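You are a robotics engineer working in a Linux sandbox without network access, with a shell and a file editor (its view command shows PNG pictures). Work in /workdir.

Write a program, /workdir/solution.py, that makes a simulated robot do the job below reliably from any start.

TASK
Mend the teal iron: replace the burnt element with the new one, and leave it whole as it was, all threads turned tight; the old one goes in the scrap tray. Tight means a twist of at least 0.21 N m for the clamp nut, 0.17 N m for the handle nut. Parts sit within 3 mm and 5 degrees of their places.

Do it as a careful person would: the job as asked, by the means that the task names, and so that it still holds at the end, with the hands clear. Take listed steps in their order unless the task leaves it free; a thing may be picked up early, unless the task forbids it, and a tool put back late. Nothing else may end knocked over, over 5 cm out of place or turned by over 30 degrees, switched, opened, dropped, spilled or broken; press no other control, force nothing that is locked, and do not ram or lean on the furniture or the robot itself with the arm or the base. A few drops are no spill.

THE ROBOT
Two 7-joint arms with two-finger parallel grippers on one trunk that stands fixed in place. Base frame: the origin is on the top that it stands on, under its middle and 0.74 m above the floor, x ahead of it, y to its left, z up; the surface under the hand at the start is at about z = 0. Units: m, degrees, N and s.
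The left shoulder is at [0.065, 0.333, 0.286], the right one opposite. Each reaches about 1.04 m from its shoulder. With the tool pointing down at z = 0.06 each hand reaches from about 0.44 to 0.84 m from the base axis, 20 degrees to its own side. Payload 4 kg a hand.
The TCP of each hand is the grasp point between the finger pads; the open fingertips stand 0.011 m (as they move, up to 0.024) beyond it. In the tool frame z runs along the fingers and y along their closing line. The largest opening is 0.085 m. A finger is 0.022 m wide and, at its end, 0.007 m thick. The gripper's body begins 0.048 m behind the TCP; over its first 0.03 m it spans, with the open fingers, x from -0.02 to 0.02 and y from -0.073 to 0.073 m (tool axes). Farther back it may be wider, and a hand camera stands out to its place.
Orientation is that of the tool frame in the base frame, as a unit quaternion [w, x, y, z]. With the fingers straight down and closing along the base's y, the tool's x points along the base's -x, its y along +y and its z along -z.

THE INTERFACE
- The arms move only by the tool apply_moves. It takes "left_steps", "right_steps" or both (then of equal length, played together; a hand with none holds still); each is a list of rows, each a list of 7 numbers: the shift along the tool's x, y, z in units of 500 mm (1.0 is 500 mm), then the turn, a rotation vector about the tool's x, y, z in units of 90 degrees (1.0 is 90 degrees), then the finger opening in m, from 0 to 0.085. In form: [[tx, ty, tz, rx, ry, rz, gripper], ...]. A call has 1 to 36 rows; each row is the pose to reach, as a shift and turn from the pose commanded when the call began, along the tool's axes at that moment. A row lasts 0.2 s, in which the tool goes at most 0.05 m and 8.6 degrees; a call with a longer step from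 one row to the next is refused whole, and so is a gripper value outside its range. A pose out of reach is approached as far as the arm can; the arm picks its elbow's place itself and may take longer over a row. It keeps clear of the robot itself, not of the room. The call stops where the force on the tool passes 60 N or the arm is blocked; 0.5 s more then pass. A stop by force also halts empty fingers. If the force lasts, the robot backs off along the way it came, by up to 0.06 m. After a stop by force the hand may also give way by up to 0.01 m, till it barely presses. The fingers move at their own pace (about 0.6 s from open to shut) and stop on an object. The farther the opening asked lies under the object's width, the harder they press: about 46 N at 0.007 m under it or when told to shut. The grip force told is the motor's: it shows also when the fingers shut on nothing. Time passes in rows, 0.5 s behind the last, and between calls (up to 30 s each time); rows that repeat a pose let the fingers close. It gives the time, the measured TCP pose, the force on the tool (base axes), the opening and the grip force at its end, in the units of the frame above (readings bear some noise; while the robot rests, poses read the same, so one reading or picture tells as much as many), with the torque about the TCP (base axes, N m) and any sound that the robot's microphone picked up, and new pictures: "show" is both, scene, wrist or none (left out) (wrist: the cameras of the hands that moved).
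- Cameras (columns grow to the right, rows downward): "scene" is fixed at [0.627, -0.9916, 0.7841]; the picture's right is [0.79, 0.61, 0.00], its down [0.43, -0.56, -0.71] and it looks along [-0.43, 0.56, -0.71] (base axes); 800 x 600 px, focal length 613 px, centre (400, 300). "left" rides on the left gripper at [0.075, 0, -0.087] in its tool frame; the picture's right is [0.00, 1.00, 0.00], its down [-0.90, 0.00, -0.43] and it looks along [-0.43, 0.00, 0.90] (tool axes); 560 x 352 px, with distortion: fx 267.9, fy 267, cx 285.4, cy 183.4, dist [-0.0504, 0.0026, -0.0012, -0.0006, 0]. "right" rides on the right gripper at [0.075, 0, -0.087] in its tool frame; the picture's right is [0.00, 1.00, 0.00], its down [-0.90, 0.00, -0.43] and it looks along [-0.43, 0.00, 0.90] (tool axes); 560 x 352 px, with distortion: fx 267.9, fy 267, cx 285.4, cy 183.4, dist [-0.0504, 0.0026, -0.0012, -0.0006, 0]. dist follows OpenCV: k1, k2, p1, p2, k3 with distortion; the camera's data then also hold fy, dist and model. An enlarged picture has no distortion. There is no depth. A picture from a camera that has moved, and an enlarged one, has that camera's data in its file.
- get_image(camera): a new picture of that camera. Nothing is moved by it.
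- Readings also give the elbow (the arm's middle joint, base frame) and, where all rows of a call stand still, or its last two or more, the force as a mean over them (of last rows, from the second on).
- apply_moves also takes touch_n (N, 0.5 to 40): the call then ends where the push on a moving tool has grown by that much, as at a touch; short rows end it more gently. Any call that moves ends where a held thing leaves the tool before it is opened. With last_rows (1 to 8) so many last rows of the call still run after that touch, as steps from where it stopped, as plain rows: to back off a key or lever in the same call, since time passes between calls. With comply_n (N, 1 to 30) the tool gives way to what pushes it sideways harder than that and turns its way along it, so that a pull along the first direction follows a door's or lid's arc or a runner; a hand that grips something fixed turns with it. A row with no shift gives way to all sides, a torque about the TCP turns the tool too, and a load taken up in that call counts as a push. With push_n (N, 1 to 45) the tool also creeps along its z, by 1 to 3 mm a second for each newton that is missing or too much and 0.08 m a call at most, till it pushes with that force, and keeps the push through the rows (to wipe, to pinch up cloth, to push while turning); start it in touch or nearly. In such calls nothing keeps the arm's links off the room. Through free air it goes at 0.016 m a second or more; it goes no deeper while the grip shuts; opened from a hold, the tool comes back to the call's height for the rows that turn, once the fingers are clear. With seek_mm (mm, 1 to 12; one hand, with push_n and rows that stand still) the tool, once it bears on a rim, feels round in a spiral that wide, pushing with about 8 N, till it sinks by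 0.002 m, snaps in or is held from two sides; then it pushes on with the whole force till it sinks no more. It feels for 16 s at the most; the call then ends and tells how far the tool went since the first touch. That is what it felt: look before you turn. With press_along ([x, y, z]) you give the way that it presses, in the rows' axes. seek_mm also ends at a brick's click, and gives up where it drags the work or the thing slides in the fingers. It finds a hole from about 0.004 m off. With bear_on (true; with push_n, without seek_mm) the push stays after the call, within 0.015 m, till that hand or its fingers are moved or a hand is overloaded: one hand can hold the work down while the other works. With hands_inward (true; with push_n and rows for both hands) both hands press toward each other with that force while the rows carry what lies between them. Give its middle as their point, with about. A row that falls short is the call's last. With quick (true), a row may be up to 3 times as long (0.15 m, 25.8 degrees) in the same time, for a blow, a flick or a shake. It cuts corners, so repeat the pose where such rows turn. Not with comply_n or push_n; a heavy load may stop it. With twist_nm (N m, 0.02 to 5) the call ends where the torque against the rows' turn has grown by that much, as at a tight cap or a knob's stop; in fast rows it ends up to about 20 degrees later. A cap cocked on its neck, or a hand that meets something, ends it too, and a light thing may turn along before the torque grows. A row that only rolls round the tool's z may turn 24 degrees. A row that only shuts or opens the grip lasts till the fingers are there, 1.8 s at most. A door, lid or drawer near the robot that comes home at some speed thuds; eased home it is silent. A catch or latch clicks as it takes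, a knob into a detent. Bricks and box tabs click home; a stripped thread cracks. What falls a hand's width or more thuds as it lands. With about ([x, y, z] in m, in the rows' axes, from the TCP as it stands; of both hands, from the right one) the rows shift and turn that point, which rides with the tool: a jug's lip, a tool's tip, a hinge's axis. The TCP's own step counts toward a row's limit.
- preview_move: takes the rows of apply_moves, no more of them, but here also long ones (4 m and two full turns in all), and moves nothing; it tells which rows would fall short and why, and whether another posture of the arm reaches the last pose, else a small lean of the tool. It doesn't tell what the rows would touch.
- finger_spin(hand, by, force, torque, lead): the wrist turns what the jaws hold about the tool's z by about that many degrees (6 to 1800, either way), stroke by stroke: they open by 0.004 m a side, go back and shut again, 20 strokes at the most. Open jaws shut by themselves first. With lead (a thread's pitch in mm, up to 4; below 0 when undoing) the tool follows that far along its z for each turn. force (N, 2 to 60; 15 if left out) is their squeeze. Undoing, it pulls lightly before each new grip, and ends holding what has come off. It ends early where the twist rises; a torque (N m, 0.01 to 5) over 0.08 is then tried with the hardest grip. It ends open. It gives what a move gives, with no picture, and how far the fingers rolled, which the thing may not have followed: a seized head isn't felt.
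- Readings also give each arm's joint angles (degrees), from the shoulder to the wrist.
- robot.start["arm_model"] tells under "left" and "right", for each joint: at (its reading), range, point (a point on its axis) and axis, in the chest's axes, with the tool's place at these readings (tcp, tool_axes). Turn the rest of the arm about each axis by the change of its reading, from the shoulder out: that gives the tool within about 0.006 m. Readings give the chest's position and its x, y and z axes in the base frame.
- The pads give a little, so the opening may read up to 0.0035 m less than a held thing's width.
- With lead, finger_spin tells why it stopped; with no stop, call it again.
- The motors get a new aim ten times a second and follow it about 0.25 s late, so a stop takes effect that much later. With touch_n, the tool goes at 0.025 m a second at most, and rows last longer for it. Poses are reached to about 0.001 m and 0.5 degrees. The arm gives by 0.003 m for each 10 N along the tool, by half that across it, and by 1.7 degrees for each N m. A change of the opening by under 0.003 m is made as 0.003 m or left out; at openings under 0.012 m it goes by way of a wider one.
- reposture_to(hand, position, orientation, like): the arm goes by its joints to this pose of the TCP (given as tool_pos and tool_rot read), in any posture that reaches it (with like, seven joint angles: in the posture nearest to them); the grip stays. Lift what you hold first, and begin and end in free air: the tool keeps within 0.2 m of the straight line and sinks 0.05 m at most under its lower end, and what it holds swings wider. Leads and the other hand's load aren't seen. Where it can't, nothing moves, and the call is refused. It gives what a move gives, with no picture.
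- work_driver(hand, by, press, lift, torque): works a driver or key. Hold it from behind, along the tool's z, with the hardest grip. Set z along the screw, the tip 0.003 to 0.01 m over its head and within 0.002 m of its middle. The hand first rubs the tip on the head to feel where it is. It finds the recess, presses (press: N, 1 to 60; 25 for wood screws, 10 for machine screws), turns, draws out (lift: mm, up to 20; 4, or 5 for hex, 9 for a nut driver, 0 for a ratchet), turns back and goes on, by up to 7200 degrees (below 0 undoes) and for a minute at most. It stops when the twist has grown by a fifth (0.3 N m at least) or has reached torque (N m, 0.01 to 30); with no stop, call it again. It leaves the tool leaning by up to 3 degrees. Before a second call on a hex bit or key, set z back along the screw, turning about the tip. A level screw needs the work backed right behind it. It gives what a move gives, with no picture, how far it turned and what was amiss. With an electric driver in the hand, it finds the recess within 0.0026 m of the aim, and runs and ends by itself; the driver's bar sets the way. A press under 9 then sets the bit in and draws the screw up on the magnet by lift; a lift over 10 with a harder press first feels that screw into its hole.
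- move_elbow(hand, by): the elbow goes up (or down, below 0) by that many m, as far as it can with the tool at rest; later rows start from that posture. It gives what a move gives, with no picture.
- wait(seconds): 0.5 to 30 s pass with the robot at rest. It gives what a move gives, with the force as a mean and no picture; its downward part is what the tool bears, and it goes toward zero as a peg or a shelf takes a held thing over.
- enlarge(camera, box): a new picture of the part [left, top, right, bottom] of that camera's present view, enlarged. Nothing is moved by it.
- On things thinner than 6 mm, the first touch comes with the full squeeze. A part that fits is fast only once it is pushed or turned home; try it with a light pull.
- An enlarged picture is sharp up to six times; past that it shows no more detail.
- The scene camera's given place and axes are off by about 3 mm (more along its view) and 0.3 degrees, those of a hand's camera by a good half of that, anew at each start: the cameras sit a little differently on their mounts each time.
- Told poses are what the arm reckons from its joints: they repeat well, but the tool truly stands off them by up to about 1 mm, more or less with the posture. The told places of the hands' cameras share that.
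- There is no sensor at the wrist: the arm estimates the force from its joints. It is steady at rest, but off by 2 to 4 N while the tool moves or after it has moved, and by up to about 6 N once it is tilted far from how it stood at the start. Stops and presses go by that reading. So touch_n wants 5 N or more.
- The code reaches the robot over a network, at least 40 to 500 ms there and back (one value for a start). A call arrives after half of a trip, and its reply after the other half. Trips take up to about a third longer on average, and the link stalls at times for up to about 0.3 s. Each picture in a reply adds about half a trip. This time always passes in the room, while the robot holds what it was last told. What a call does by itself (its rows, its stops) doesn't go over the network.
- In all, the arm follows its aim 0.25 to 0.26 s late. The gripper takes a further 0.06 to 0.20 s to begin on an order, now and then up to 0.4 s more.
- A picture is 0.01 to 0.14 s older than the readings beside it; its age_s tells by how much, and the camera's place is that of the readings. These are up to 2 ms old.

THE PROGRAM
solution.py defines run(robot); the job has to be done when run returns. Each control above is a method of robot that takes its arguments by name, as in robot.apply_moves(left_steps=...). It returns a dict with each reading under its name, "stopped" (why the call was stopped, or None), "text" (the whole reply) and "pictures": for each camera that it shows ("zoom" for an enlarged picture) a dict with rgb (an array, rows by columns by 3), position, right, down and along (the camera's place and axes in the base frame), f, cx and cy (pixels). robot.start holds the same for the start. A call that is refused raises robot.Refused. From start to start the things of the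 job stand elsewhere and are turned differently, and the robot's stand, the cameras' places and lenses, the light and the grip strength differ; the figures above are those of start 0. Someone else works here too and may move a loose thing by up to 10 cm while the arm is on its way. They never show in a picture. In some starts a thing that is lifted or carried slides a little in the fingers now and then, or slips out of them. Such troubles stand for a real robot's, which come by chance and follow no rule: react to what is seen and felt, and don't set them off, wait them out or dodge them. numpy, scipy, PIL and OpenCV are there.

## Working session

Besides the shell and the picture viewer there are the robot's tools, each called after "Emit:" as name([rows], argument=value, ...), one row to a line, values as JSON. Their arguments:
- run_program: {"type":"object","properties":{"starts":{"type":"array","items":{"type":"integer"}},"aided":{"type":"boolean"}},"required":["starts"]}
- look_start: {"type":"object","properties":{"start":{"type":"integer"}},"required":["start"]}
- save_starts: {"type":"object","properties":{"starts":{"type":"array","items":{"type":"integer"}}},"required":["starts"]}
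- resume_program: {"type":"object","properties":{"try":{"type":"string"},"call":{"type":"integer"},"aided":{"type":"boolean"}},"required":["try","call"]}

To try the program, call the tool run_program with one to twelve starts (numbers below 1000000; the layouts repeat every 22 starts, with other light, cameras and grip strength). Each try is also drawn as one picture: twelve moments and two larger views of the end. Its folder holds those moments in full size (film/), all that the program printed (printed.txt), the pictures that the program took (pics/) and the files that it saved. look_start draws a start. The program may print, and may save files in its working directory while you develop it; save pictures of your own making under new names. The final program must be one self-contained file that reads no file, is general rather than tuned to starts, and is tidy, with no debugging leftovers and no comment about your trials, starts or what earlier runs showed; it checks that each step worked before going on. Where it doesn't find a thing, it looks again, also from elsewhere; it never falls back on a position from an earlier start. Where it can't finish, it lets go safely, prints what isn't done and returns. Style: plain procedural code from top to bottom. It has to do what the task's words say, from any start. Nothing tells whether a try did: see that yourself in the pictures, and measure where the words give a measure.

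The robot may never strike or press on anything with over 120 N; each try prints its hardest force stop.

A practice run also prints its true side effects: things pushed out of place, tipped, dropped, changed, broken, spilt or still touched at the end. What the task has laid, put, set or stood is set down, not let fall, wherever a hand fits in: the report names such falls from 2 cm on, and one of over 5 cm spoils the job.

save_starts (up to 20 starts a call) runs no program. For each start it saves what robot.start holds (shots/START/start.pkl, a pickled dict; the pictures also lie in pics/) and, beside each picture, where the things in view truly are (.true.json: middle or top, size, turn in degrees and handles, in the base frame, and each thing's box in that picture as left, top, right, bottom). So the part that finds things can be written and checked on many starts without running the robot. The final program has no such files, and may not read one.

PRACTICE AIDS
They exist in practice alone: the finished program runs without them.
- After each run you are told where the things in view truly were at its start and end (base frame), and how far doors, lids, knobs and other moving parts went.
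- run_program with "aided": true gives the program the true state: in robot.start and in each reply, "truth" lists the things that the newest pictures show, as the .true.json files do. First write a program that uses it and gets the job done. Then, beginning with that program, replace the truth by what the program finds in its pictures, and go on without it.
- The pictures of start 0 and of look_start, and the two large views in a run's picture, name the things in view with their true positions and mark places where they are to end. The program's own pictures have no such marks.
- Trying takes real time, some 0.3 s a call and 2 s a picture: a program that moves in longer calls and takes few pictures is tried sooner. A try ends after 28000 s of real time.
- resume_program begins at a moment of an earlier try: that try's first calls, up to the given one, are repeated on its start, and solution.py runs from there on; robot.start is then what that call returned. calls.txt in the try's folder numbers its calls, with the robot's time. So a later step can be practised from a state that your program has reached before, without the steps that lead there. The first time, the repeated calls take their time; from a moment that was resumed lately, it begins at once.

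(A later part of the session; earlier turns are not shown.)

```bash
cd /workdir && cat src/f_job.py
```

```text
# ---------------------------------------------------------------- handling the parts

def come_clear(hand):
    """Take the empty hand straight up; one that leans far is drawn back first."""
    told = ARM[hand]['told']
    if told[2] < 0.165:
        if abs(told[4]) > 57:
            feel(hand, numbers(matrices(told) @ pose(z=-0.045), told))
        glide(hand, [hovering(ARM[hand]['told'])], 0.02)


def come_down(hand, goal):
    glide(hand, [raised(goal, ARM[hand]['told'][2] - goal[2])])
    if feel(hand, goal) > 0.001:
        raise Trouble('the %s hand met something on its way down' % hand)


def check_grip(name, hand):
    widths = (GRIP[name][2], 0.016) if 'element' in name else (GRIP[name][2],)
    if min(abs(NOW[hand + '_gripper_width'] - width) for width in widths) > 0.004:
        raise Trouble('the fingers did not close on the %s' % name)


def grasp(name, hand):
    set_fingers(hand, 0)
    check_grip(name, hand)


def release(name, hand):
    follow_hand(hand)
    ARM[hand]['hold'] = None
    set_fingers(hand, GRIP[name][3])


def approach(name, route, alone=True):
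    """Look at a part from above and come down round it; tell whether it still lay where the route begins."""
    hand, keys, before = route['hand'], route['keys'], PLACE[name]
    begin(route, GRIP[name][3], alone)
    seen = sighted(name, hand)
    if alone and not seen:
        locate(name)
    if apart(before, PLACE[name]) > 0.005 or not (seen or alone):
        return False
    if not seen:
        begin(route, GRIP[name][3])
    grip = numbers(PLACE[name] @ route['hold'], keys[1])
    keys[:3] += grip - keys[1]
    come_down(hand, grip)
    return True


def take(name, route):
    grasp(name, route['hand'])
    ARM[route['hand']].update(hold=route['hold'], part=name)


def line_up(hand, goal):
    """Bring the held part to a pose exactly, as the arm falls a little short of what it is told."""
    for _ in range(4):
        follow_hand(hand)
        told, now = ARM[hand]['told'], PLACE[ARM[hand]['part']]
        if apart(now, goal) > 0.0003:
            glide(hand, [numbers(goal @ np.linalg.inv(now) @ matrices(told), told)] * 2, 0.01)


def lift(name, route):
    if feel(route['hand'], route['keys'][2], force=10) > 0.002:
        raise Stuck('the %s does not come up' % name)
    FITTED.discard(name)


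def part_plate(route):
    """Take the plate off the burnt element, which clings to it unless the fingertips bear on it."""
    hand, keys = route['hand'], route['keys']
    feel(hand, raised(keys[1], -0.009), 0.002, 5, near=0.009)
    take('plate', route)
    lower = tool(hand)[2, 3] - keys[1][2]
    keys[:] = raised(keys, lower)
    ARM[hand]['hold'] = route['hold'] = pose(z=lower) @ route['hold']
    glide(hand, [raised(keys[1], 0.022)])
    follow_hand(hand)
    if element_clings(hand):
        lay_down('plate', hand, keys[1])
        raise Trouble('the burnt element clings to the plate')
    lift('plate', route)


def lay_down(name, hand, goal):
    """Lower a part till it touches, and let go of it there."""
    if feel(hand, raised(goal, 0.012)) or not feel(hand, raised(goal, -0.008), 0.002, near=0.012):
        follow_hand(hand)
        AVOID.append(moved(PLACE[name], SKIN[name]))
        raise Trouble('the %s found no rest where it should' % name)
    release(name, hand)


def slide_on(name, hand):
    """Lower a part along the studs or the spindle till it is home, and let go of it there."""
    home = seat(name)
    if name in ROUND:
        home[:3, :3] = pose(yaw=numbers(PLACE[name])[3])[:3, :3]
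    tips = SPINDLE_TOP if name in ('knob', 'clamp nut') else STUD_TOP
    line_up(hand, pose(z=tips + 0.006 - home[2, 3]) @ home)
    for seek in (2, 4, 0):
        follow_hand(hand)
        feel(hand, raised(ARM[hand]['told'], home[2, 3] - PLACE[name][2, 3] - 0.005), 0.003, near=0.008)
        follow_hand(hand)
        slid = PLACE[name][2, 3] - home[2, 3] > 0.003 and check_hold(hand)
        if PLACE[name][2, 3] - home[2, 3] < (0.0055 if name == 'knob' else 0.003):
            release(name, hand)
            PLACE[name] = home
            FITTED.add(name)
            SPOT.pop(name, None)
            return
        if slid or not seek:
            break
        push(hand, 8, seek_mm=seek)
    raise Trouble('the %s does not go home' % name)


def press_knob(hand):
    """Press the knob home with the shut fingers."""
    told = ARM[hand]['told']
    top = pose(*PLACE['knob'][:2, 3], SEAT['knob'][2, 3] + SOLIDS['knob'][0][2], *told[3:])
    goal = numbers(top @ pose(0.011 * np.clip(-told[4] / 5, -1, 1), z=-finger_end(0)), told)
    glide(hand, [raised(told, 0.028), raised(goal, 0.012)])
    set_fingers(hand, 0)
    for _ in range(3):
        feel(hand, raised(goal, -0.004), 0.002, near=0.01)
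        before = tool(hand)[2, 3]
        push(hand, 45)
        home = 'snap' in NOW['text'] or 0.0012 < before - tool(hand)[2, 3] < 0.005 or before < goal[2] + 0.0005
        glide(hand, [raised(goal, 0.012)])
        if home:
            return set_fingers(hand, GRIP['knob'][3])
    raise Trouble('the knob does not snap home')


def deliver(name, route):
    """Carry a lifted part to the end of its route and leave it there."""
    hand, keys, goal = route['hand'], route['keys'], route['goal']
    glide(hand, keys[3:5])
    slid = check_hold(hand)
    if in_tray(name, goal) and not tray_stays(hand):
        raise Trouble('the tray is not where it was')
    if over_iron(name, goal):
        if slid:
            raise Trouble('the %s has slid in the fingers' % name)
        slide_on(name, hand)
        if name == 'knob':
            press_knob(hand)
        return come_clear(hand)
    down = numbers(goal @ ARM[hand]['hold'], keys[5]) if slid else keys[5]
    glide(hand, [raised(down, keys[4][2] - down[2])])
    lay_down(name, hand, down)
    PLACE[name] = goal
    come_clear(hand)
    things = [name, 'tray'] if in_tray(name, goal) else [name]
    for thing in [thing for thing in things if not sighted(thing, hand)]:
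        locate(thing)


def set_down(hand):
    """Lay what a hand holds on a free spot, or back on the iron if it has not left the studs."""
    name = ARM[hand]['part']
    check_hold(hand)
    if name not in FITTED:
        spots, cost = free_spots(name)
        routes = (plan_carry(hand, name, [spots[k]], hold=ARM[hand]['hold']) for k in np.argsort(cost)[:400:8])
        route = next(filter(None, routes), None)
        if route and not feel(hand, route['keys'][2], force=10):
            glide(hand, route['keys'][3:5])
    follow_hand(hand)
    feel(hand, raised(ARM[hand]['told'], -0.01 - PLACE[name][2, 3]), 0.004)
    release(name, hand)


def free_hands():
    """After trouble: lay down what is still held, and take both hands up."""
    for hand in HANDS * 2:
        try:
            if ARM[hand]['hold'] is not None:
                set_down(hand)
            elif ARM[hand]['opening'] == 0:
                set_fingers(hand, min(WIDE, NOW[hand + '_gripper_width'] + 0.012))
            come_clear(hand)
        except Trouble as trouble:
            print(trouble)


def recover(trouble):
    """Get ready for another go, unless this step has gone wrong too often."""
    NOW['troubles'] += 1
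    if NOW['troubles'] > 12:
        raise trouble
    print('Trying again, as %s.' % trouble)
    free_hands()


def attempt(name, route):
    """One go at moving a part along its route; if that fails, find out where the part is."""
    hand = route['hand']
    try:
        if over_iron(name, route['goal']) or in_tray(name, route['goal']):
            begin(dict(route, posture=route['last'], keys=route['keys'][6:]), GRIP[name][3])
        if over_iron(name, route['goal']) and not sighted('sole', hand):
            raise Trouble('the studs are not where they were')
        if in_tray(name, route['goal']) and not tray_stays(hand):
            raise Trouble('the tray is not where it was')
        if 'helper' in route:
            pull_knob(route)
        elif not approach(name, route):
            return
        elif name == 'plate' and at_home(name) and 'burnt element' in FITTED:
            part_plate(route)
        else:
            take(name, route)
            lift(name, route)
        deliver(name, route)
    except Trouble as trouble:
        recover(trouble)
        if in_tray(name, route['goal']):
            locate('tray')
        locate(name)
        if isinstance(trouble, Stuck) and name in PITCH:
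            undo(name, 2)


def plan_route(name, target, rounds=5):
    """A route to the target or to a stop on the way; a part that has fallen over is stood up first."""
    if not upright(PLACE[name]):
        plans = [(plan_righting, name)]
    elif target == 'bench':
        plans = [(plan_knob,) if name == 'knob' and at_home(name) else (plan_parking, name)]
    else:
        goals = tray_goals() if target == 'tray' else [seat(name)]
        plans = [(plan_move, name, goals), (plan_staging, name, goals)]
    return next(filter(None, (persistently(*plan, rounds=rounds) for plan in plans)), None)


def clear_way(name, target):
    """Lay another part elsewhere if it is what keeps this one from its target; tell whether there was one."""
    loose = [other for other in SEAT if other != name and other not in FITTED and not in_tray(other, PLACE[other])]
    for other in sorted(loose, key=lambda other: np.linalg.norm((PLACE[other] - PLACE[name])[:2, 3])):
        T = PLACE.pop(other)
        SPOT.pop(other, None)
        route = plan_route(name, target, 1)
        PLACE[other] = T
        if route and upright(T):
            AVOID.append(np.r_[room_taken(name, route), moved(route['goal'], SKIN[name])])
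            route = persistently(plan_parking, other, rounds=2)
            AVOID.pop()
            if route and apart(route['goal'], T) > 0.02:
                attempt(other, route)
                return True
    return False


def arrived(name, target):
    if target == 'bench':
        return name not in FITTED and upright(PLACE[name]) and PLACE[name][2, 3] < (0.05 if name == 'plate' else 0.003)
    return in_tray(name, PLACE[name]) if target == 'tray' else at_home(name)


def bring(name, target):
    """Bring a part to the bench, the tray or the iron, however many goes that takes."""
    for _ in range(15):
        if arrived(name, target):
            NOW['troubles'] = 0
            return
        route = plan_route(name, target)
        if route:
            attempt(name, route)
        elif not clear_way(name, target):
            raise Trouble('the %s has no way to the %s' % (name, target))
    raise Trouble('the %s is not on the %s' % (name, target))


def pull_knob(route):
    """Pull the knob off its spindle while the other hand holds the iron down by its hood."""
    hand, helper = route['hand'], route['helper']
    far = helper['hand']
    begin(helper, helper['opening'])
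    glide(far, helper['keys'][1:], 0.015)
    try:
        if not feel(far, raised(helper['keys'][1], -0.012), 0.002, near=0.012):
            raise Trouble('the %s hand did not find the hood' % far)
        push(far, 45, bear_on=True)
        if not approach('knob', route, alone=False):
            raise Trouble('the knob is not where it was')
        take('knob', route)
        for force in (36, 8):
            if not glide(hand, [raised(route['keys'][1], 0.035)], 0.002, touch_n=force):
                break
        lift('knob', route)
    finally:
        glide(far, helper['keys'][::-1], 0.015)
    rest(far)


# ---------------------------------------------------------------- threads

def come_to_nut(name, way):
    """Plan the strokes for a nut, and grip it ready for the first."""
    strokes = persistently(plan_strokes, name, way)
    if not strokes:
        raise Trouble('no room to turn the %s' % name)
    hand = strokes['hand']
    begin(strokes, GRIP[name][3])
    if not sighted(name, hand):
        raise Trouble('the %s is not where it was' % name)
    come_down(hand, round_nut(name, strokes['spins'][:1], strokes['lean'])[0])
    grasp(name, hand)
    return strokes


def leave_nut(name, hand):
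    set_fingers(hand, GRIP[name][3])
    come_clear(hand)


def regrip(name, strokes):
    """Let go of the nut, roll back to where the strokes begin, and grip it again."""
    hand, first = strokes['hand'], strokes['spins'][0]
    told = ARM[hand]['told']
    back = list(round_nut(name, np.linspace(told[3], first, int(abs(told[3] - first) / ROLL) + 2), strokes['lean']))
    play(hand, [told, *back, back[-1]], [GRIP[name][3]] * (len(back) + 1) + [0])
    check_grip(name, hand)


def stroke(name, strokes, press=0., **options):
    """Turn the gripped nut, following its thread; give the turns made and whether the twist ended them."""
    hand, (first, last) = strokes['hand'], strokes['spins'][[0, -1]]
    spins = np.linspace(first, last, int(abs(last - first) / ROLL) + 2)
    height = PLACE[name][2, 3] - SEAT[name][2, 3]
    rise = np.clip(height + PITCH[name] * (spins - first) / 360, 0, (TURNS + 0.3) * PITCH[name]) - height
    keys = round_nut(name, spins, strokes['lean']) + np.outer(rise - press * (spins != first), [0, 0, 1, 0, 0, 0])
    stopped = play(hand, keys[1:], **options)
    at = int(np.argmin(np.abs(spins - ARM[hand]['told'][3])))
    PLACE[name] = pose(z=rise[at]) @ PLACE[name]
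    regrip(name, strokes)
    return abs(spins[at] - first) / 360, stopped


def room_for_stroke(name, strokes):
    """Whether the arm, whose elbow wanders from stroke to stroke, can make one more."""
    hand = strokes['hand']
    path = round_nut(name, np.r_[strokes['spins'], strokes['spins'][-2::-1]], strokes['lean'])
    return (abs(joints(hand)[2]) < 1.2
            and first_clear(hand, [path], GRIP[name][3], obstacles(hand, [name]), joints(hand)) is not None)


def undo(name, turns):
    while turns > 0:
        try:
            strokes, room = come_to_nut(name, 1), True
            while turns > 0 and room:
                turns -= stroke(name, strokes)[0]
                room = room_for_stroke(name, strokes)
            leave_nut(name, strokes['hand'])
        except Trouble as trouble:
            recover(trouble)


def tighten(name):
    """Run a nut down till three strokes in a row end at a twist well above the one asked for; tell whether it did."""
    turns, stops = 0, 0
    while stops < 3 and turns < 2 * TURNS:
        try:
            strokes, room = come_to_nut(name, -1), True
            while stops < 3 and turns < 2 * TURNS and room:
                twist = 0.3 if turns < TURNS + 2 else 0.25
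                made, stopped = stroke(name, strokes, 0.0008 * (turns < 1.2), twist_nm=twist)
                turns, stops = turns + made, stops + 1 if stopped else 0
                room = room_for_stroke(name, strokes)
            leave_nut(name, strokes['hand'])
        except Trouble as trouble:
            recover(trouble)
    return stops >= 3 and turns > TURNS - 1.5


def unscrew(name):
    undo(name, TURNS + 1)
    bring(name, 'bench')


def screw_on(name):
    """Put a nut on and turn it tight; one that has not found its thread is taken off and put on anew."""
    for _ in range(3):
        bring(name, 'iron')
        if tighten(name):
            PLACE[name] = pose(*PLACE[name][:2, 3], SEAT[name][2, 3])
            return
        unscrew(name)
    raise Trouble('the %s does not run down its thread' % name)


# ---------------------------------------------------------------- the job

def make_room():
    """Keep a spot for each part, and first lay the new element elsewhere if it would not get to the iron else."""
    for _ in range(3):
        if keep_spots():
            return
        kept = dict(SPOT)
        SPOT.clear()
        route = plan_staging('new element', [seat('new element')])
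        SPOT.update(kept)
        if not route or apart(route['goal'], PLACE['new element']) < 0.02:
            return
        attempt('new element', route)


def run(robot):
    NOW.update(robot.start, robot=robot, jitter=0, backward=False, care=1, until=np.inf, troubles=0)
    for hand in HANDS:
        mount = np.linalg.inv(tool(hand)) @ camera_pose(robot.start['pictures'][hand])
        ARM[hand] = dict(read_arm(robot.start, hand), told=numbers(tool(hand)), opening=WIDE, hold=None, part=None,
                         mount=mount, shift=np.zeros(3))
    parts = list(SEAT)[:7]
    left = ['take the %s off' % name for name in parts] + ['scrap the burnt element']
    left += ['fit the %s' % name for name in ['new element'] + parts[::-1]]
    try:
        survey()
        make_room()
        for name in parts:
            if name in PITCH:
                unscrew(name)
            else:
                bring(name, 'bench')
            left.pop(0)
        bring('burnt element', 'tray')
        left.pop(0)
        for name in ['new element'] + parts[::-1]:
            if name in PITCH:
                screw_on(name)
            else:
                bring(name, 'iron')
            left.pop(0)
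        for hand in HANDS:
            rest(hand)
        print('The iron is mended.')
    except (Trouble, robot.Refused) as trouble:
        print('Stopped, as %s. Not done: %s.' % (trouble, '; '.join(left)))
        free_hands()
```

```bash
cd /workdir && cat src/b_model.py; ls runs | tail -30; cat dev/x_survey.py; cat dev/offline.py
```

```text
# ---------------------------------------------------------------- the things and their shapes

def boat(rear, tip, half):
    """The outline that the soleplate, hood, element and pressure plate share."""
    t = np.linspace(0, 1, 41)
    side = half * np.where(t < 0.35, 1 - 0.14 * (1 - t / 0.35) ** 2, 1 - 0.98 * (np.abs(t - 0.35) / 0.65) ** 2.1)
    u = rear + (tip - rear) * t
    return np.r_[np.c_[u, -side], np.c_[u, side][::-1]]


def slab(rear, front, half, corner=0., v=0.):
    """A rectangle with rounded corners."""
    a = np.radians(np.linspace(0, 90, 10) + np.arange(0, 360, 90)[:, None]).ravel()
    u = np.repeat([front - corner, rear + corner, rear + corner, front - corner], 10)
    return np.c_[u + corner * np.cos(a), v + np.repeat([1, 1, -1, -1], 10) * (half - corner) + corner * np.sin(a)]


def disc(radius, u=0., v=0.):
    return slab(u - radius, u + radius, radius, radius, v)


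STUD = 0.057        # the studs stand this far before and behind the spindle
STUD_TOP = 0.132
SPINDLE_TOP = 0.072

# Each thing as upright prisms: outline, bottom, top.
NUT = [(disc(0.0125), 0, 0.014)]
ELEMENT = [(boat(-0.085, 0.0903, 0.0404), 0, 0.003), (slab(-0.0845, -0.069, 0.0178, 0.002), 0.003, 0.021)]
SOLIDS = {
    'rear nut': NUT, 'front nut': NUT, 'burnt element': ELEMENT, 'new element': ELEMENT,
    'handle': [(slab(-0.074, 0.074, 0.0145, 0.0125), 0.04, 0.058),
               (disc(0.0135, -STUD), 0, 0.04), (disc(0.0135, STUD), 0, 0.04)],
    'knob': [(disc(0.018), 0, 0.014)],
    'hood': [(boat(-0.092, 0.114, 0.0545), 0, 0.034), (slab(-0.078, 0.0753, 0.0208, 0.014), 0.034, 0.046),
             (slab(-0.106, -0.092, 0.012), 0.017, 0.022)],
    'clamp nut': [(disc(0.014), 0, 0.013)],
    'plate': [(boat(-0.066, 0.087, 0.029), 0, 0.011)],
    'sole': [(boat(-0.0935, 0.1155, 0.056), 0.008, 0.016), (disc(0.003), 0.016, SPINDLE_TOP),
             (disc(0.003, -STUD), 0.016, STUD_TOP), (disc(0.003, STUD), 0.016, STUD_TOP)],
    'jig': [(slab(-0.125, 0.13, 0.08), 0, 0.008), (boat(-0.109, 0.115, 0.071), 0.008, 0.016)],
    'tray': [(slab(-0.1075, 0.1075, 0.0575, 0.012), 0, 0.022)],
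}
TRAY_FLOOR = 0.004
LEAFLET = np.array([[-0.21, -0.0965, 0], [0.21, -0.0965, 0], [0.21, 0.06, 0.265], [-0.21, 0.06, 0.265]])

# Each part's place on the iron, in the order in which they come off.
SEAT = {'rear nut': pose(-STUD, z=0.12), 'front nut': pose(STUD, z=0.12), 'handle': pose(z=0.062),
        'knob': pose(z=0.062), 'hood': pose(z=0.016), 'clamp nut': pose(z=0.03), 'plate': pose(z=0.019),
        'burnt element': pose(z=0.016), 'new element': pose(z=0.016)}
ROUND = ('rear nut', 'front nut', 'clamp nut', 'knob')
TUMBLING = (*ROUND, 'handle')     # the parts that can come to lie on their side
PITCH = {'rear nut': 0.001, 'front nut': 0.001, 'clamp nut': 0.00125}
ROLL = 8            # degrees a row as a nut is turned; a faster roll swings the elbow about
TURNS = 6           # about so many turns take a nut from the start of its thread to its seat

# How each part is gripped: where along it, how high the fingertips end, its width there, and the opening.
GRIP = {'rear nut': (0, 0.0025, 0.025, 0.038), 'front nut': (0, 0.0025, 0.025, 0.038),
        'handle': (0, 0.036, 0.029, 0.042), 'knob': (0, 0.002, 0.036, 0.048), 'hood': (0, 0.0365, 0.042, 0.054),
        'clamp nut': (0, 0.004, 0.028, 0.04), 'plate': (-0.012, 0.003, 0.058, 0.069),
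        'burnt element': (-0.077, 0.0045, 0.036, 0.05), 'new element': (-0.077, 0.0045, 0.036, 0.05)}

# The bench, from the jig that is fixed to it: its front edge, and as boxes (from, to, front, back, height)
# the neighbours' work, and the wall with their leaflets.
BENCH_EDGE = -0.18
KITS = [(0.335, 0.52, 0.025, 0.065, 0.014), (0.354, 0.52, 0.042, 0.048, 0.082), (0.405, 0.52, -0.12, 0, 0.042),
        (-0.5, -0.365, -0.13, 0.1, 0.075), (-0.5, -0.348, 0.1, 0.185, 0.025), (-0.5, -0.43, 0.185, 0.28, 0.025)]
BACKDROP = [(-0.8, 1.0, 0.5, 0.5, 0.9), (0.47, 0.9, 0.26, 0.45, 0.26), (-0.8, -0.4, 0.24, 0.45, 0.26),
            (-0.8, -0.52, -0.12, 0.16, 0.14), (0.54, 0.9, -0.12, 0.2, 0.07)]


def spaced(outline, step):
    """Points at even steps round an outline, and its direction there."""
    loop = np.r_[outline, outline[:1]]
    way = np.r_[0, np.cumsum(np.linalg.norm(np.diff(loop, axis=0), axis=1) + 1e-9)]
    count = max(8, int(way[-1] / step))
    at = (np.arange(count) + 0.5) * way[-1] / count
    before, after = (np.c_[np.interp(at + d, way, loop[:, 0]), np.interp(at + d, way, loop[:, 1])]
                     for d in (-2e-4, 2e-4))
    return (before + after) / 2, (after - before) / np.linalg.norm(after - before, axis=1)[:, None]


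def filling(outline, step, inset=0.):
    """A grid of points inside an outline."""
    low, high = outline.min(0), outline.max(0)
    axes = [np.linspace(a, b, int((b - a) / step) + 3)[1:-1] for a, b in zip(low, high)]
    contour = (outline * 1000).astype(np.float32)
    return np.array([p for p in itertools.product(*axes)
                     if cv2.pointPolygonTest(contour, (p[0] * 1000, p[1] * 1000), True) >= inset * 1000]).reshape(-1, 2)


def at_height(points, z):
    return np.c_[points, np.full(len(points), z)]


def skin(solids, step=0.008):
    """Points on the walls and tops of prisms."""
    points = []
    for outline, bottom, top in solids:
        rim = spaced(outline, step)[0]
        points += [at_height(rim, z) for z in np.linspace(top, bottom, int((top - bottom) / step) + 2)]
        points.append(at_height(filling(outline, step), top))
    return np.concatenate(points)


SKIN = {name: skin(solids) for name, solids in SOLIDS.items()}
SKIN['tray'] = np.concatenate([at_height(spaced(SOLIDS['tray'][0][0], 0.006)[0], z) for z in (0.008, 0.015, 0.022)])
SKIN['leaflet'] = np.linspace(np.linspace(*LEAFLET[:2], 29), np.linspace(*LEAFLET[:1:-1], 29), 21).reshape(-1, 3)
SKIN['kits'] = skin([(slab(a, b, (d - c) / 2, v=(c + d) / 2), 0, h) for a, b, c, d, h in KITS], 0.014)
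SKIN['backdrop'] = skin([(slab(a, b, (d - c) / 2, v=(c + d) / 2), 0, h) for a, b, c, d, h in BACKDROP], 0.055)
MARGIN = {'sole': 0.001, 'jig': 0.001, 'leaflet': 0.012, 'kits': 0.008, 'backdrop': 0.035}
TRUNK = skin([(disc(0.052), 0, 0.06), (slab(-0.1, 0.095, 0.03), 0.06, 0.11),
              (slab(-0.07, 0.025, 0.02), 0.11, 0.9)], 0.02)


def finger_end(opening):
    """How far the fingertips stand beyond the TCP."""
    return np.sqrt(0.05715 ** 2 - (opening / 2 - 0.0049) ** 2) - 0.0325


def hand_boxes(opening):
    """The hand as boxes in the tool frame: the fingers first, then the body and the camera."""
    y, end, knuckle = opening / 2, finger_end(opening), 0.063 + 0.13 * opening
    finger = np.array([[[-0.011, y, end - 0.02], [0.011, y + 0.0075, end]],
                       [[-0.011, y, end - 0.04], [0.011, y + 0.02, end - 0.02]],
                       [[-0.019, y - 0.005, -0.048], [0.019, y + 0.032, end - 0.04]]])
    body = [[[-0.02, -knuckle, -0.095], [0.02, knuckle, -0.048]], [[-0.037, -0.03, -0.14], [0.037, 0.03, -0.097]],
            [[-0.054, -0.017, -0.116], [-0.033, 0.017, -0.08]], [[0.063, -0.017, -0.111], [0.096, 0.017, -0.079]],
            [[0.03, -0.012, -0.125], [0.07, 0.012, -0.1]], [[0.03, -0.047, -0.16], [0.075, 0.047, -0.137]]]
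    return np.sort(np.r_[finger, finger * [1, -1, 1], body], axis=1)


def part_boxes(name):
    """A part as boxes in its own frame, a few along each prism, with some room to spare."""
    boxes = []
    for outline, bottom, top in SOLIDS[name]:
        rim = spaced(outline, 0.003)[0]
        for some in np.array_split(rim[np.argsort(rim[:, 0])], int(np.ptp(rim[:, 0]) / 0.035) + 1):
            boxes.append([[*some.min(0), bottom], [*some.max(0), top]])
    return np.array(boxes) + [[-0.004], [0.004]]


def corners(boxes):
    return np.array([list(itertools.product(*box.T)) for box in boxes])


def gripping(name, spin, lean, tilt=0):
    """The tool's pose in a part's frame: the hand leans about the jaws' line, which is level but for the tilt."""
    along, tip, width, _ = GRIP[name]
    if 'element' in name and spin % 180:
        tip += 0.004
    sine = np.sin(np.radians(lean))
    return (pose(along, 0, tip + 0.011 * abs(sine) + abs(tilt) * width / 115, spin)
            @ pose(0.007 * sine, pitch=-lean, roll=180 + tilt) @ pose(z=-finger_end(width)))


def pinching(name, along, spin, lean):
    """The tool's pose in a part's frame as it pinches it from the side, to stand it up again.

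    The handle is taken by a leg; on a round part the fingertips stay just off the bench, whichever way it lies."""
    if name == 'handle':
        return pose(along, 0, 0.017, spin, -lean, 180) @ pose(z=0.007 - finger_end(0.027))
    width, height = GRIP[name][2], SOLIDS[name][0][2]
    off_end, off_side = 0.002 + 0.011 * np.abs([np.sin(np.radians(lean)), np.cos(np.radians(lean))])
    return (pose(z=off_end if abs(lean) <= 90 else height - off_end, yaw=spin)
            @ pose(np.copysign(width / 2 - off_side, lean), pitch=-lean, roll=180) @ pose(z=-finger_end(width)))
041_start63
041_start64
042_start55
042_start58
042_start59
042_start60
042_start61
042_start62
042_start65
042_start66
043_start58
044_start58
045_start58
046_start58
047_start67
047_start68
047_start72
048_start122
048_start128
048_start88
048_start91
048_start96
049_start123
049_start125
049_start127
049_start129
049_start131
049_start93
049_start97
050_start123

_plan_travel = plan_travel
def plan_travel(hand, goal, cloud):
    t = time.process_time()
    try: return _plan_travel(hand, goal, cloud)
    except Trouble:
        pickle.dump(dict(hand=hand, goal=goal, cloud=cloud, PLACE=PLACE, FITTED=FITTED, SPOT=SPOT, WANTED=WANTED, ARM=ARM, NOW={k: v for k, v in NOW.items() if k not in ('robot', 'pictures')}), open('travel.pkl', 'wb')); raise
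    finally: log('plan_travel', time.process_time() - t)
def make_room(): raise Trouble('survey only')
exec(open('/workdir/dev/st.py').read())
from omap import ST
def setup(k,rng=None):
    s=pickle.load(open(f'/workdir/shots/{k}/start.pkl','rb')); NOW.clear(); NOW.update(s); NOW['jitter']=0; NOW.update(backward=False,care=1,troubles=0,until=np.inf); PLACE.clear(); SPOT.clear(); WANTED.clear(); FITTED.clear()
    T={}
    for kk in [k]+[j for j in range(100,120) if j%22==k]:
      for c in ('scene','left','right'):
        for t in json.load(open(f'/workdir/shots/{kk}/pics/000_{c}.true.json'))['things']:
            if t['name']=='leaflet' and np.linalg.norm(np.array(t['centre'][:2])-ST[k][0])>0.45: continue
            T[t['name']]=t
    nz=lambda s=0.001:pose(*rng.normal(0,s,2),0,rng.normal(0,300*s)) if rng else np.eye(4)
    PLACE['jig']=PLACE['sole']=PLACE['kits']=PLACE['backdrop']=pose(*ST[k][0],0,ST[k][1])@nz()
    for n in list(SEAT)[:-1]: PLACE[n]=PLACE['sole']@SEAT[n]; FITTED.add(n)
    t=T['new element']; PLACE['new element']=pose(*t['centre'][:2],0,t['yaw'])@pose(-0.002)@nz()
    t=T.get('scrap tray',dict(top=(PLACE['jig']@pose(-0.22,0.0))[:3,3],yaw=ST[k][1])); PLACE['tray']=pose(*t.get('top',t.get('centre'))[:2],0,t['yaw']+90)@nz()
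    t=T.get('leaflet'); PLACE['leaflet']=(PLACE['jig']@pose(-0.03,0.33) if t is None else pose(*t['centre'][:2],0,t['yaw']))@nz(0.004)
    for h in HANDS:
        ARM[h]=read_arm(s,h); ARM[h].update(opening=WIDE,hold=None,told=numbers(forward(h,joints(h)[None])[0][0]))
    for h in HANDS: ARM[h]['rest']=rest_posture(h)
    for h in HANDS: put(h,ARM[h]['rest'])
def put(h,q): NOW[h+'_joint angles']=np.degrees(q); ARM[h]['told']=numbers(forward(h,q[None])[0][0])
def swing(h,q,*a): put(h,q)
def glide(h,keys,*a,opening=None,**k):
    q=joints(h)[None]
    for T in matrices(divided(np.array([[ARM[h]['told'],*keys]]))[0]): q=inverse(h,T[None],q,3)[0]
    NOW[h+'_joint angles']=np.degrees(q[0]); ARM[h]['told']=np.array(keys[-1])
    if opening is not None: ARM[h]['opening']=opening
def free_pose(name,T):
    P=moved(T,SKIN[name]); Q=np.concatenate([moved(U,SKIN[n]) for n,U in PLACE.items() if n!=name]+[TRUNK,moved(PLACE['tray'],at_height(filling(SOLIDS['tray'][0][0],0.01),0))]+[at_height(filling(disc(0.05,*column(h)[0,:2]),0.01),0) for h in HANDS])
    return cKDTree(Q[Q[:,2]<0.07,:2]).query(P[:,:2])[0].min()>0.008 and moved(np.linalg.inv(PLACE['jig']),P)[:,1].min()>BENCH_EDGE
TROUBLE=dict(move=0,tumble=0)
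def attempt(name,r):
    h=r['hand']
    if over_iron(name,r['goal']): begin(dict(r,posture=r['last'],keys=r['keys'][6:]),GRIP[name][3])
    if 'helper' in r:
        p=r['helper']; begin(p,p['opening']); glide(p['hand'],p['keys'][1:]); begin(r,GRIP[name][3],False); glide(h,r['keys'][1:3]); glide(p['hand'],p['keys'][::-1]); rest(p['hand']); out.append(f'<hold {p["hand"][0]}>')
    else: begin(r,GRIP[name][3])
    if name not in FITTED and RNG.random()<TROUBLE['move'] and upright(PLACE[name]) and not any('MOVED' in o for o in out):
        for _ in range(200):
            a,d=RNG.uniform(0,6.3),RNG.uniform(0.05,0.1); T=pose(d*np.cos(a),d*np.sin(a),-PLACE[name][2,3])@PLACE[name]@pose(yaw=RNG.uniform(-20,20))
            if free_pose(name,T): PLACE[name]=T; out.append(f'MOVED {name}{loc(T)}'); return
    if name=='handle' and name not in FITTED and RNG.random()<TROUBLE['tumble'] and not any('TUMBLE' in o for o in out):
        for _ in range(200):
            roll=RNG.choice([90,-90]*4+[180]); T=PLACE[name]@pose(*RNG.normal(0,0.02,2),0,RNG.normal(0,15))@lying(name,roll)
            if free_pose(name,T): PLACE[name]=T; out.append(f'TUMBLE {roll}{loc(T)}'); return
    if name in ROUND and upright(PLACE[name]) and RNG.random()<TROUBLE['tumble']/6 and not any('ROLLED' in o for o in out):
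        for _ in range(200):
            roll=RNG.choice([90,180,0]); f=RNG.random(); p=(1-f)*PLACE[name][:2,3]+f*r['goal'][:2,3]+RNG.normal(0,0.04,2); T=pose(*p,0,RNG.uniform(0,360))@lying(name,roll)
            if free_pose(name,T) and (np.linalg.inv(PLACE['leaflet'])@T)[1,3]<-0.11: PLACE[name]=T; FITTED.discard(name); out.append(f'ROLLED {name} {roll}{loc(T)}'); return
    glide(h,r['keys'][1+2*('helper' in r):]); PLACE[name]=r['goal']; (FITTED.add if over_iron(name,r['goal']) else FITTED.discard)(name); name in FITTED and SPOT.pop(name,0)
    k=np.array(r['keys']); out.append(f"{name[:7]}:{h[0]} l{-k[1,4]:.0f} t{k[5,3]-k[1,3]:.0f}"+('' if name in FITTED else loc(r['goal'])))
def strokes(name,way):
    r=persistently(plan_strokes,name,way); h=r['hand']; keys=np.r_[r['keys'],round_nut(name,r['spins'],r['lean'])]; begin(r,GRIP[name][3]); glide(h,np.r_[keys,keys[::-1]]); out.append(f"[{name[:5]} {h[0]} l{-keys[1,4]:.0f} s{abs(keys[-1,3]-keys[1,3]):.0f}]")
def undo(name,turns): strokes(name,1); PLACE[name]=seat(name)
def tighten(name): strokes(name,-1); return True
def job():
    t0=time.time(); make_room(); out.append(f'spots {time.time()-t0:.0f}s'); parts=list(SEAT)[:7]
    for name in parts: unscrew(name) if name in PITCH else bring(name,'bench')
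    bring('burnt element','tray')
    for name in ['new element']+parts[::-1]: screw_on(name) if name in PITCH else bring(name,'iron')
    for h in HANDS: rest(h)
if __name__=='__main__':
  seed=int(sys.argv[1]); TROUBLE.update(move=float(sys.argv[2]),tumble=float(sys.argv[3]))
  for k in map(int,sys.argv[4:]):
    RNG=np.random.default_rng(seed*100+k); setup(k,RNG); out=[]; t0=time.time()
    try: job()
    except Trouble as e:
        draw(f'/tmp/plan{k:02d}_{seed}.png',label=k); pickle.dump(dict(PLACE=PLACE,FITTED=FITTED,SPOT=SPOT,NOW=NOW,ARM=ARM,WANTED=WANTED),open(f'/tmp/st{k}_{seed}.pkl','wb')); out.append('FAILED '+str(e))
    open(f'/tmp/off{k}.txt','w').write(' '.join(out)); print(k,f'{time.time()-t0:.0f}s',' '.join(o for o in out if o.startswith(('MOVED','TUMBLE','FAIL','ROLLED','spots')) ),flush=True)
```

```bash
cd /workdir && ls runs/049_start123 runs/050_start123; cat runs/049_start123/calls.txt | cut -c1-330; cat runs/049_start123/printed.txt
```

```text
runs/049_start123:
calls.txt
film
film.png
pics
printed.txt
solution.py

runs/050_start123:
calls.txt
film
film.png
log.txt
pics
printed.txt
records.pkl
solution.py
start.pkl
states.pkl
1 0.2 s enlarge
2 14.2 s reposture_to
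3 19.8 s reposture_to
4 20.1 s enlarge
5 23.2 s reposture_to
6 26.1 s reposture_to
7 28.5 s reposture_to
8 36.5 s reposture_to
9 37.5 s apply_moves
10 37.8 s enlarge
11 39.8 s reposture_to
12 40.1 s enlarge
13 44.6 s reposture_to
14 44.9 s enlarge
15 49.3 s reposture_to
16 49.7 s enlarge
17 54.1 s reposture_to
18 54.4 s enlarge
19 58.7 s reposture_to
20 59.0 s enlarge
21 63.5 s reposture_to
22 63.9 s enlarge
Stopped, as no free way for the left arm. Not done: take the rear nut off; take the front nut off; take the handle off; take the knob off; take the hood off; take the clamp nut off; take the plate off; scrap the burnt element; fit the new element; fit the plate; fit the clamp nut; fit the hood; fit the knob; fit the handle; fit the front nut; fit the rear nut.
```

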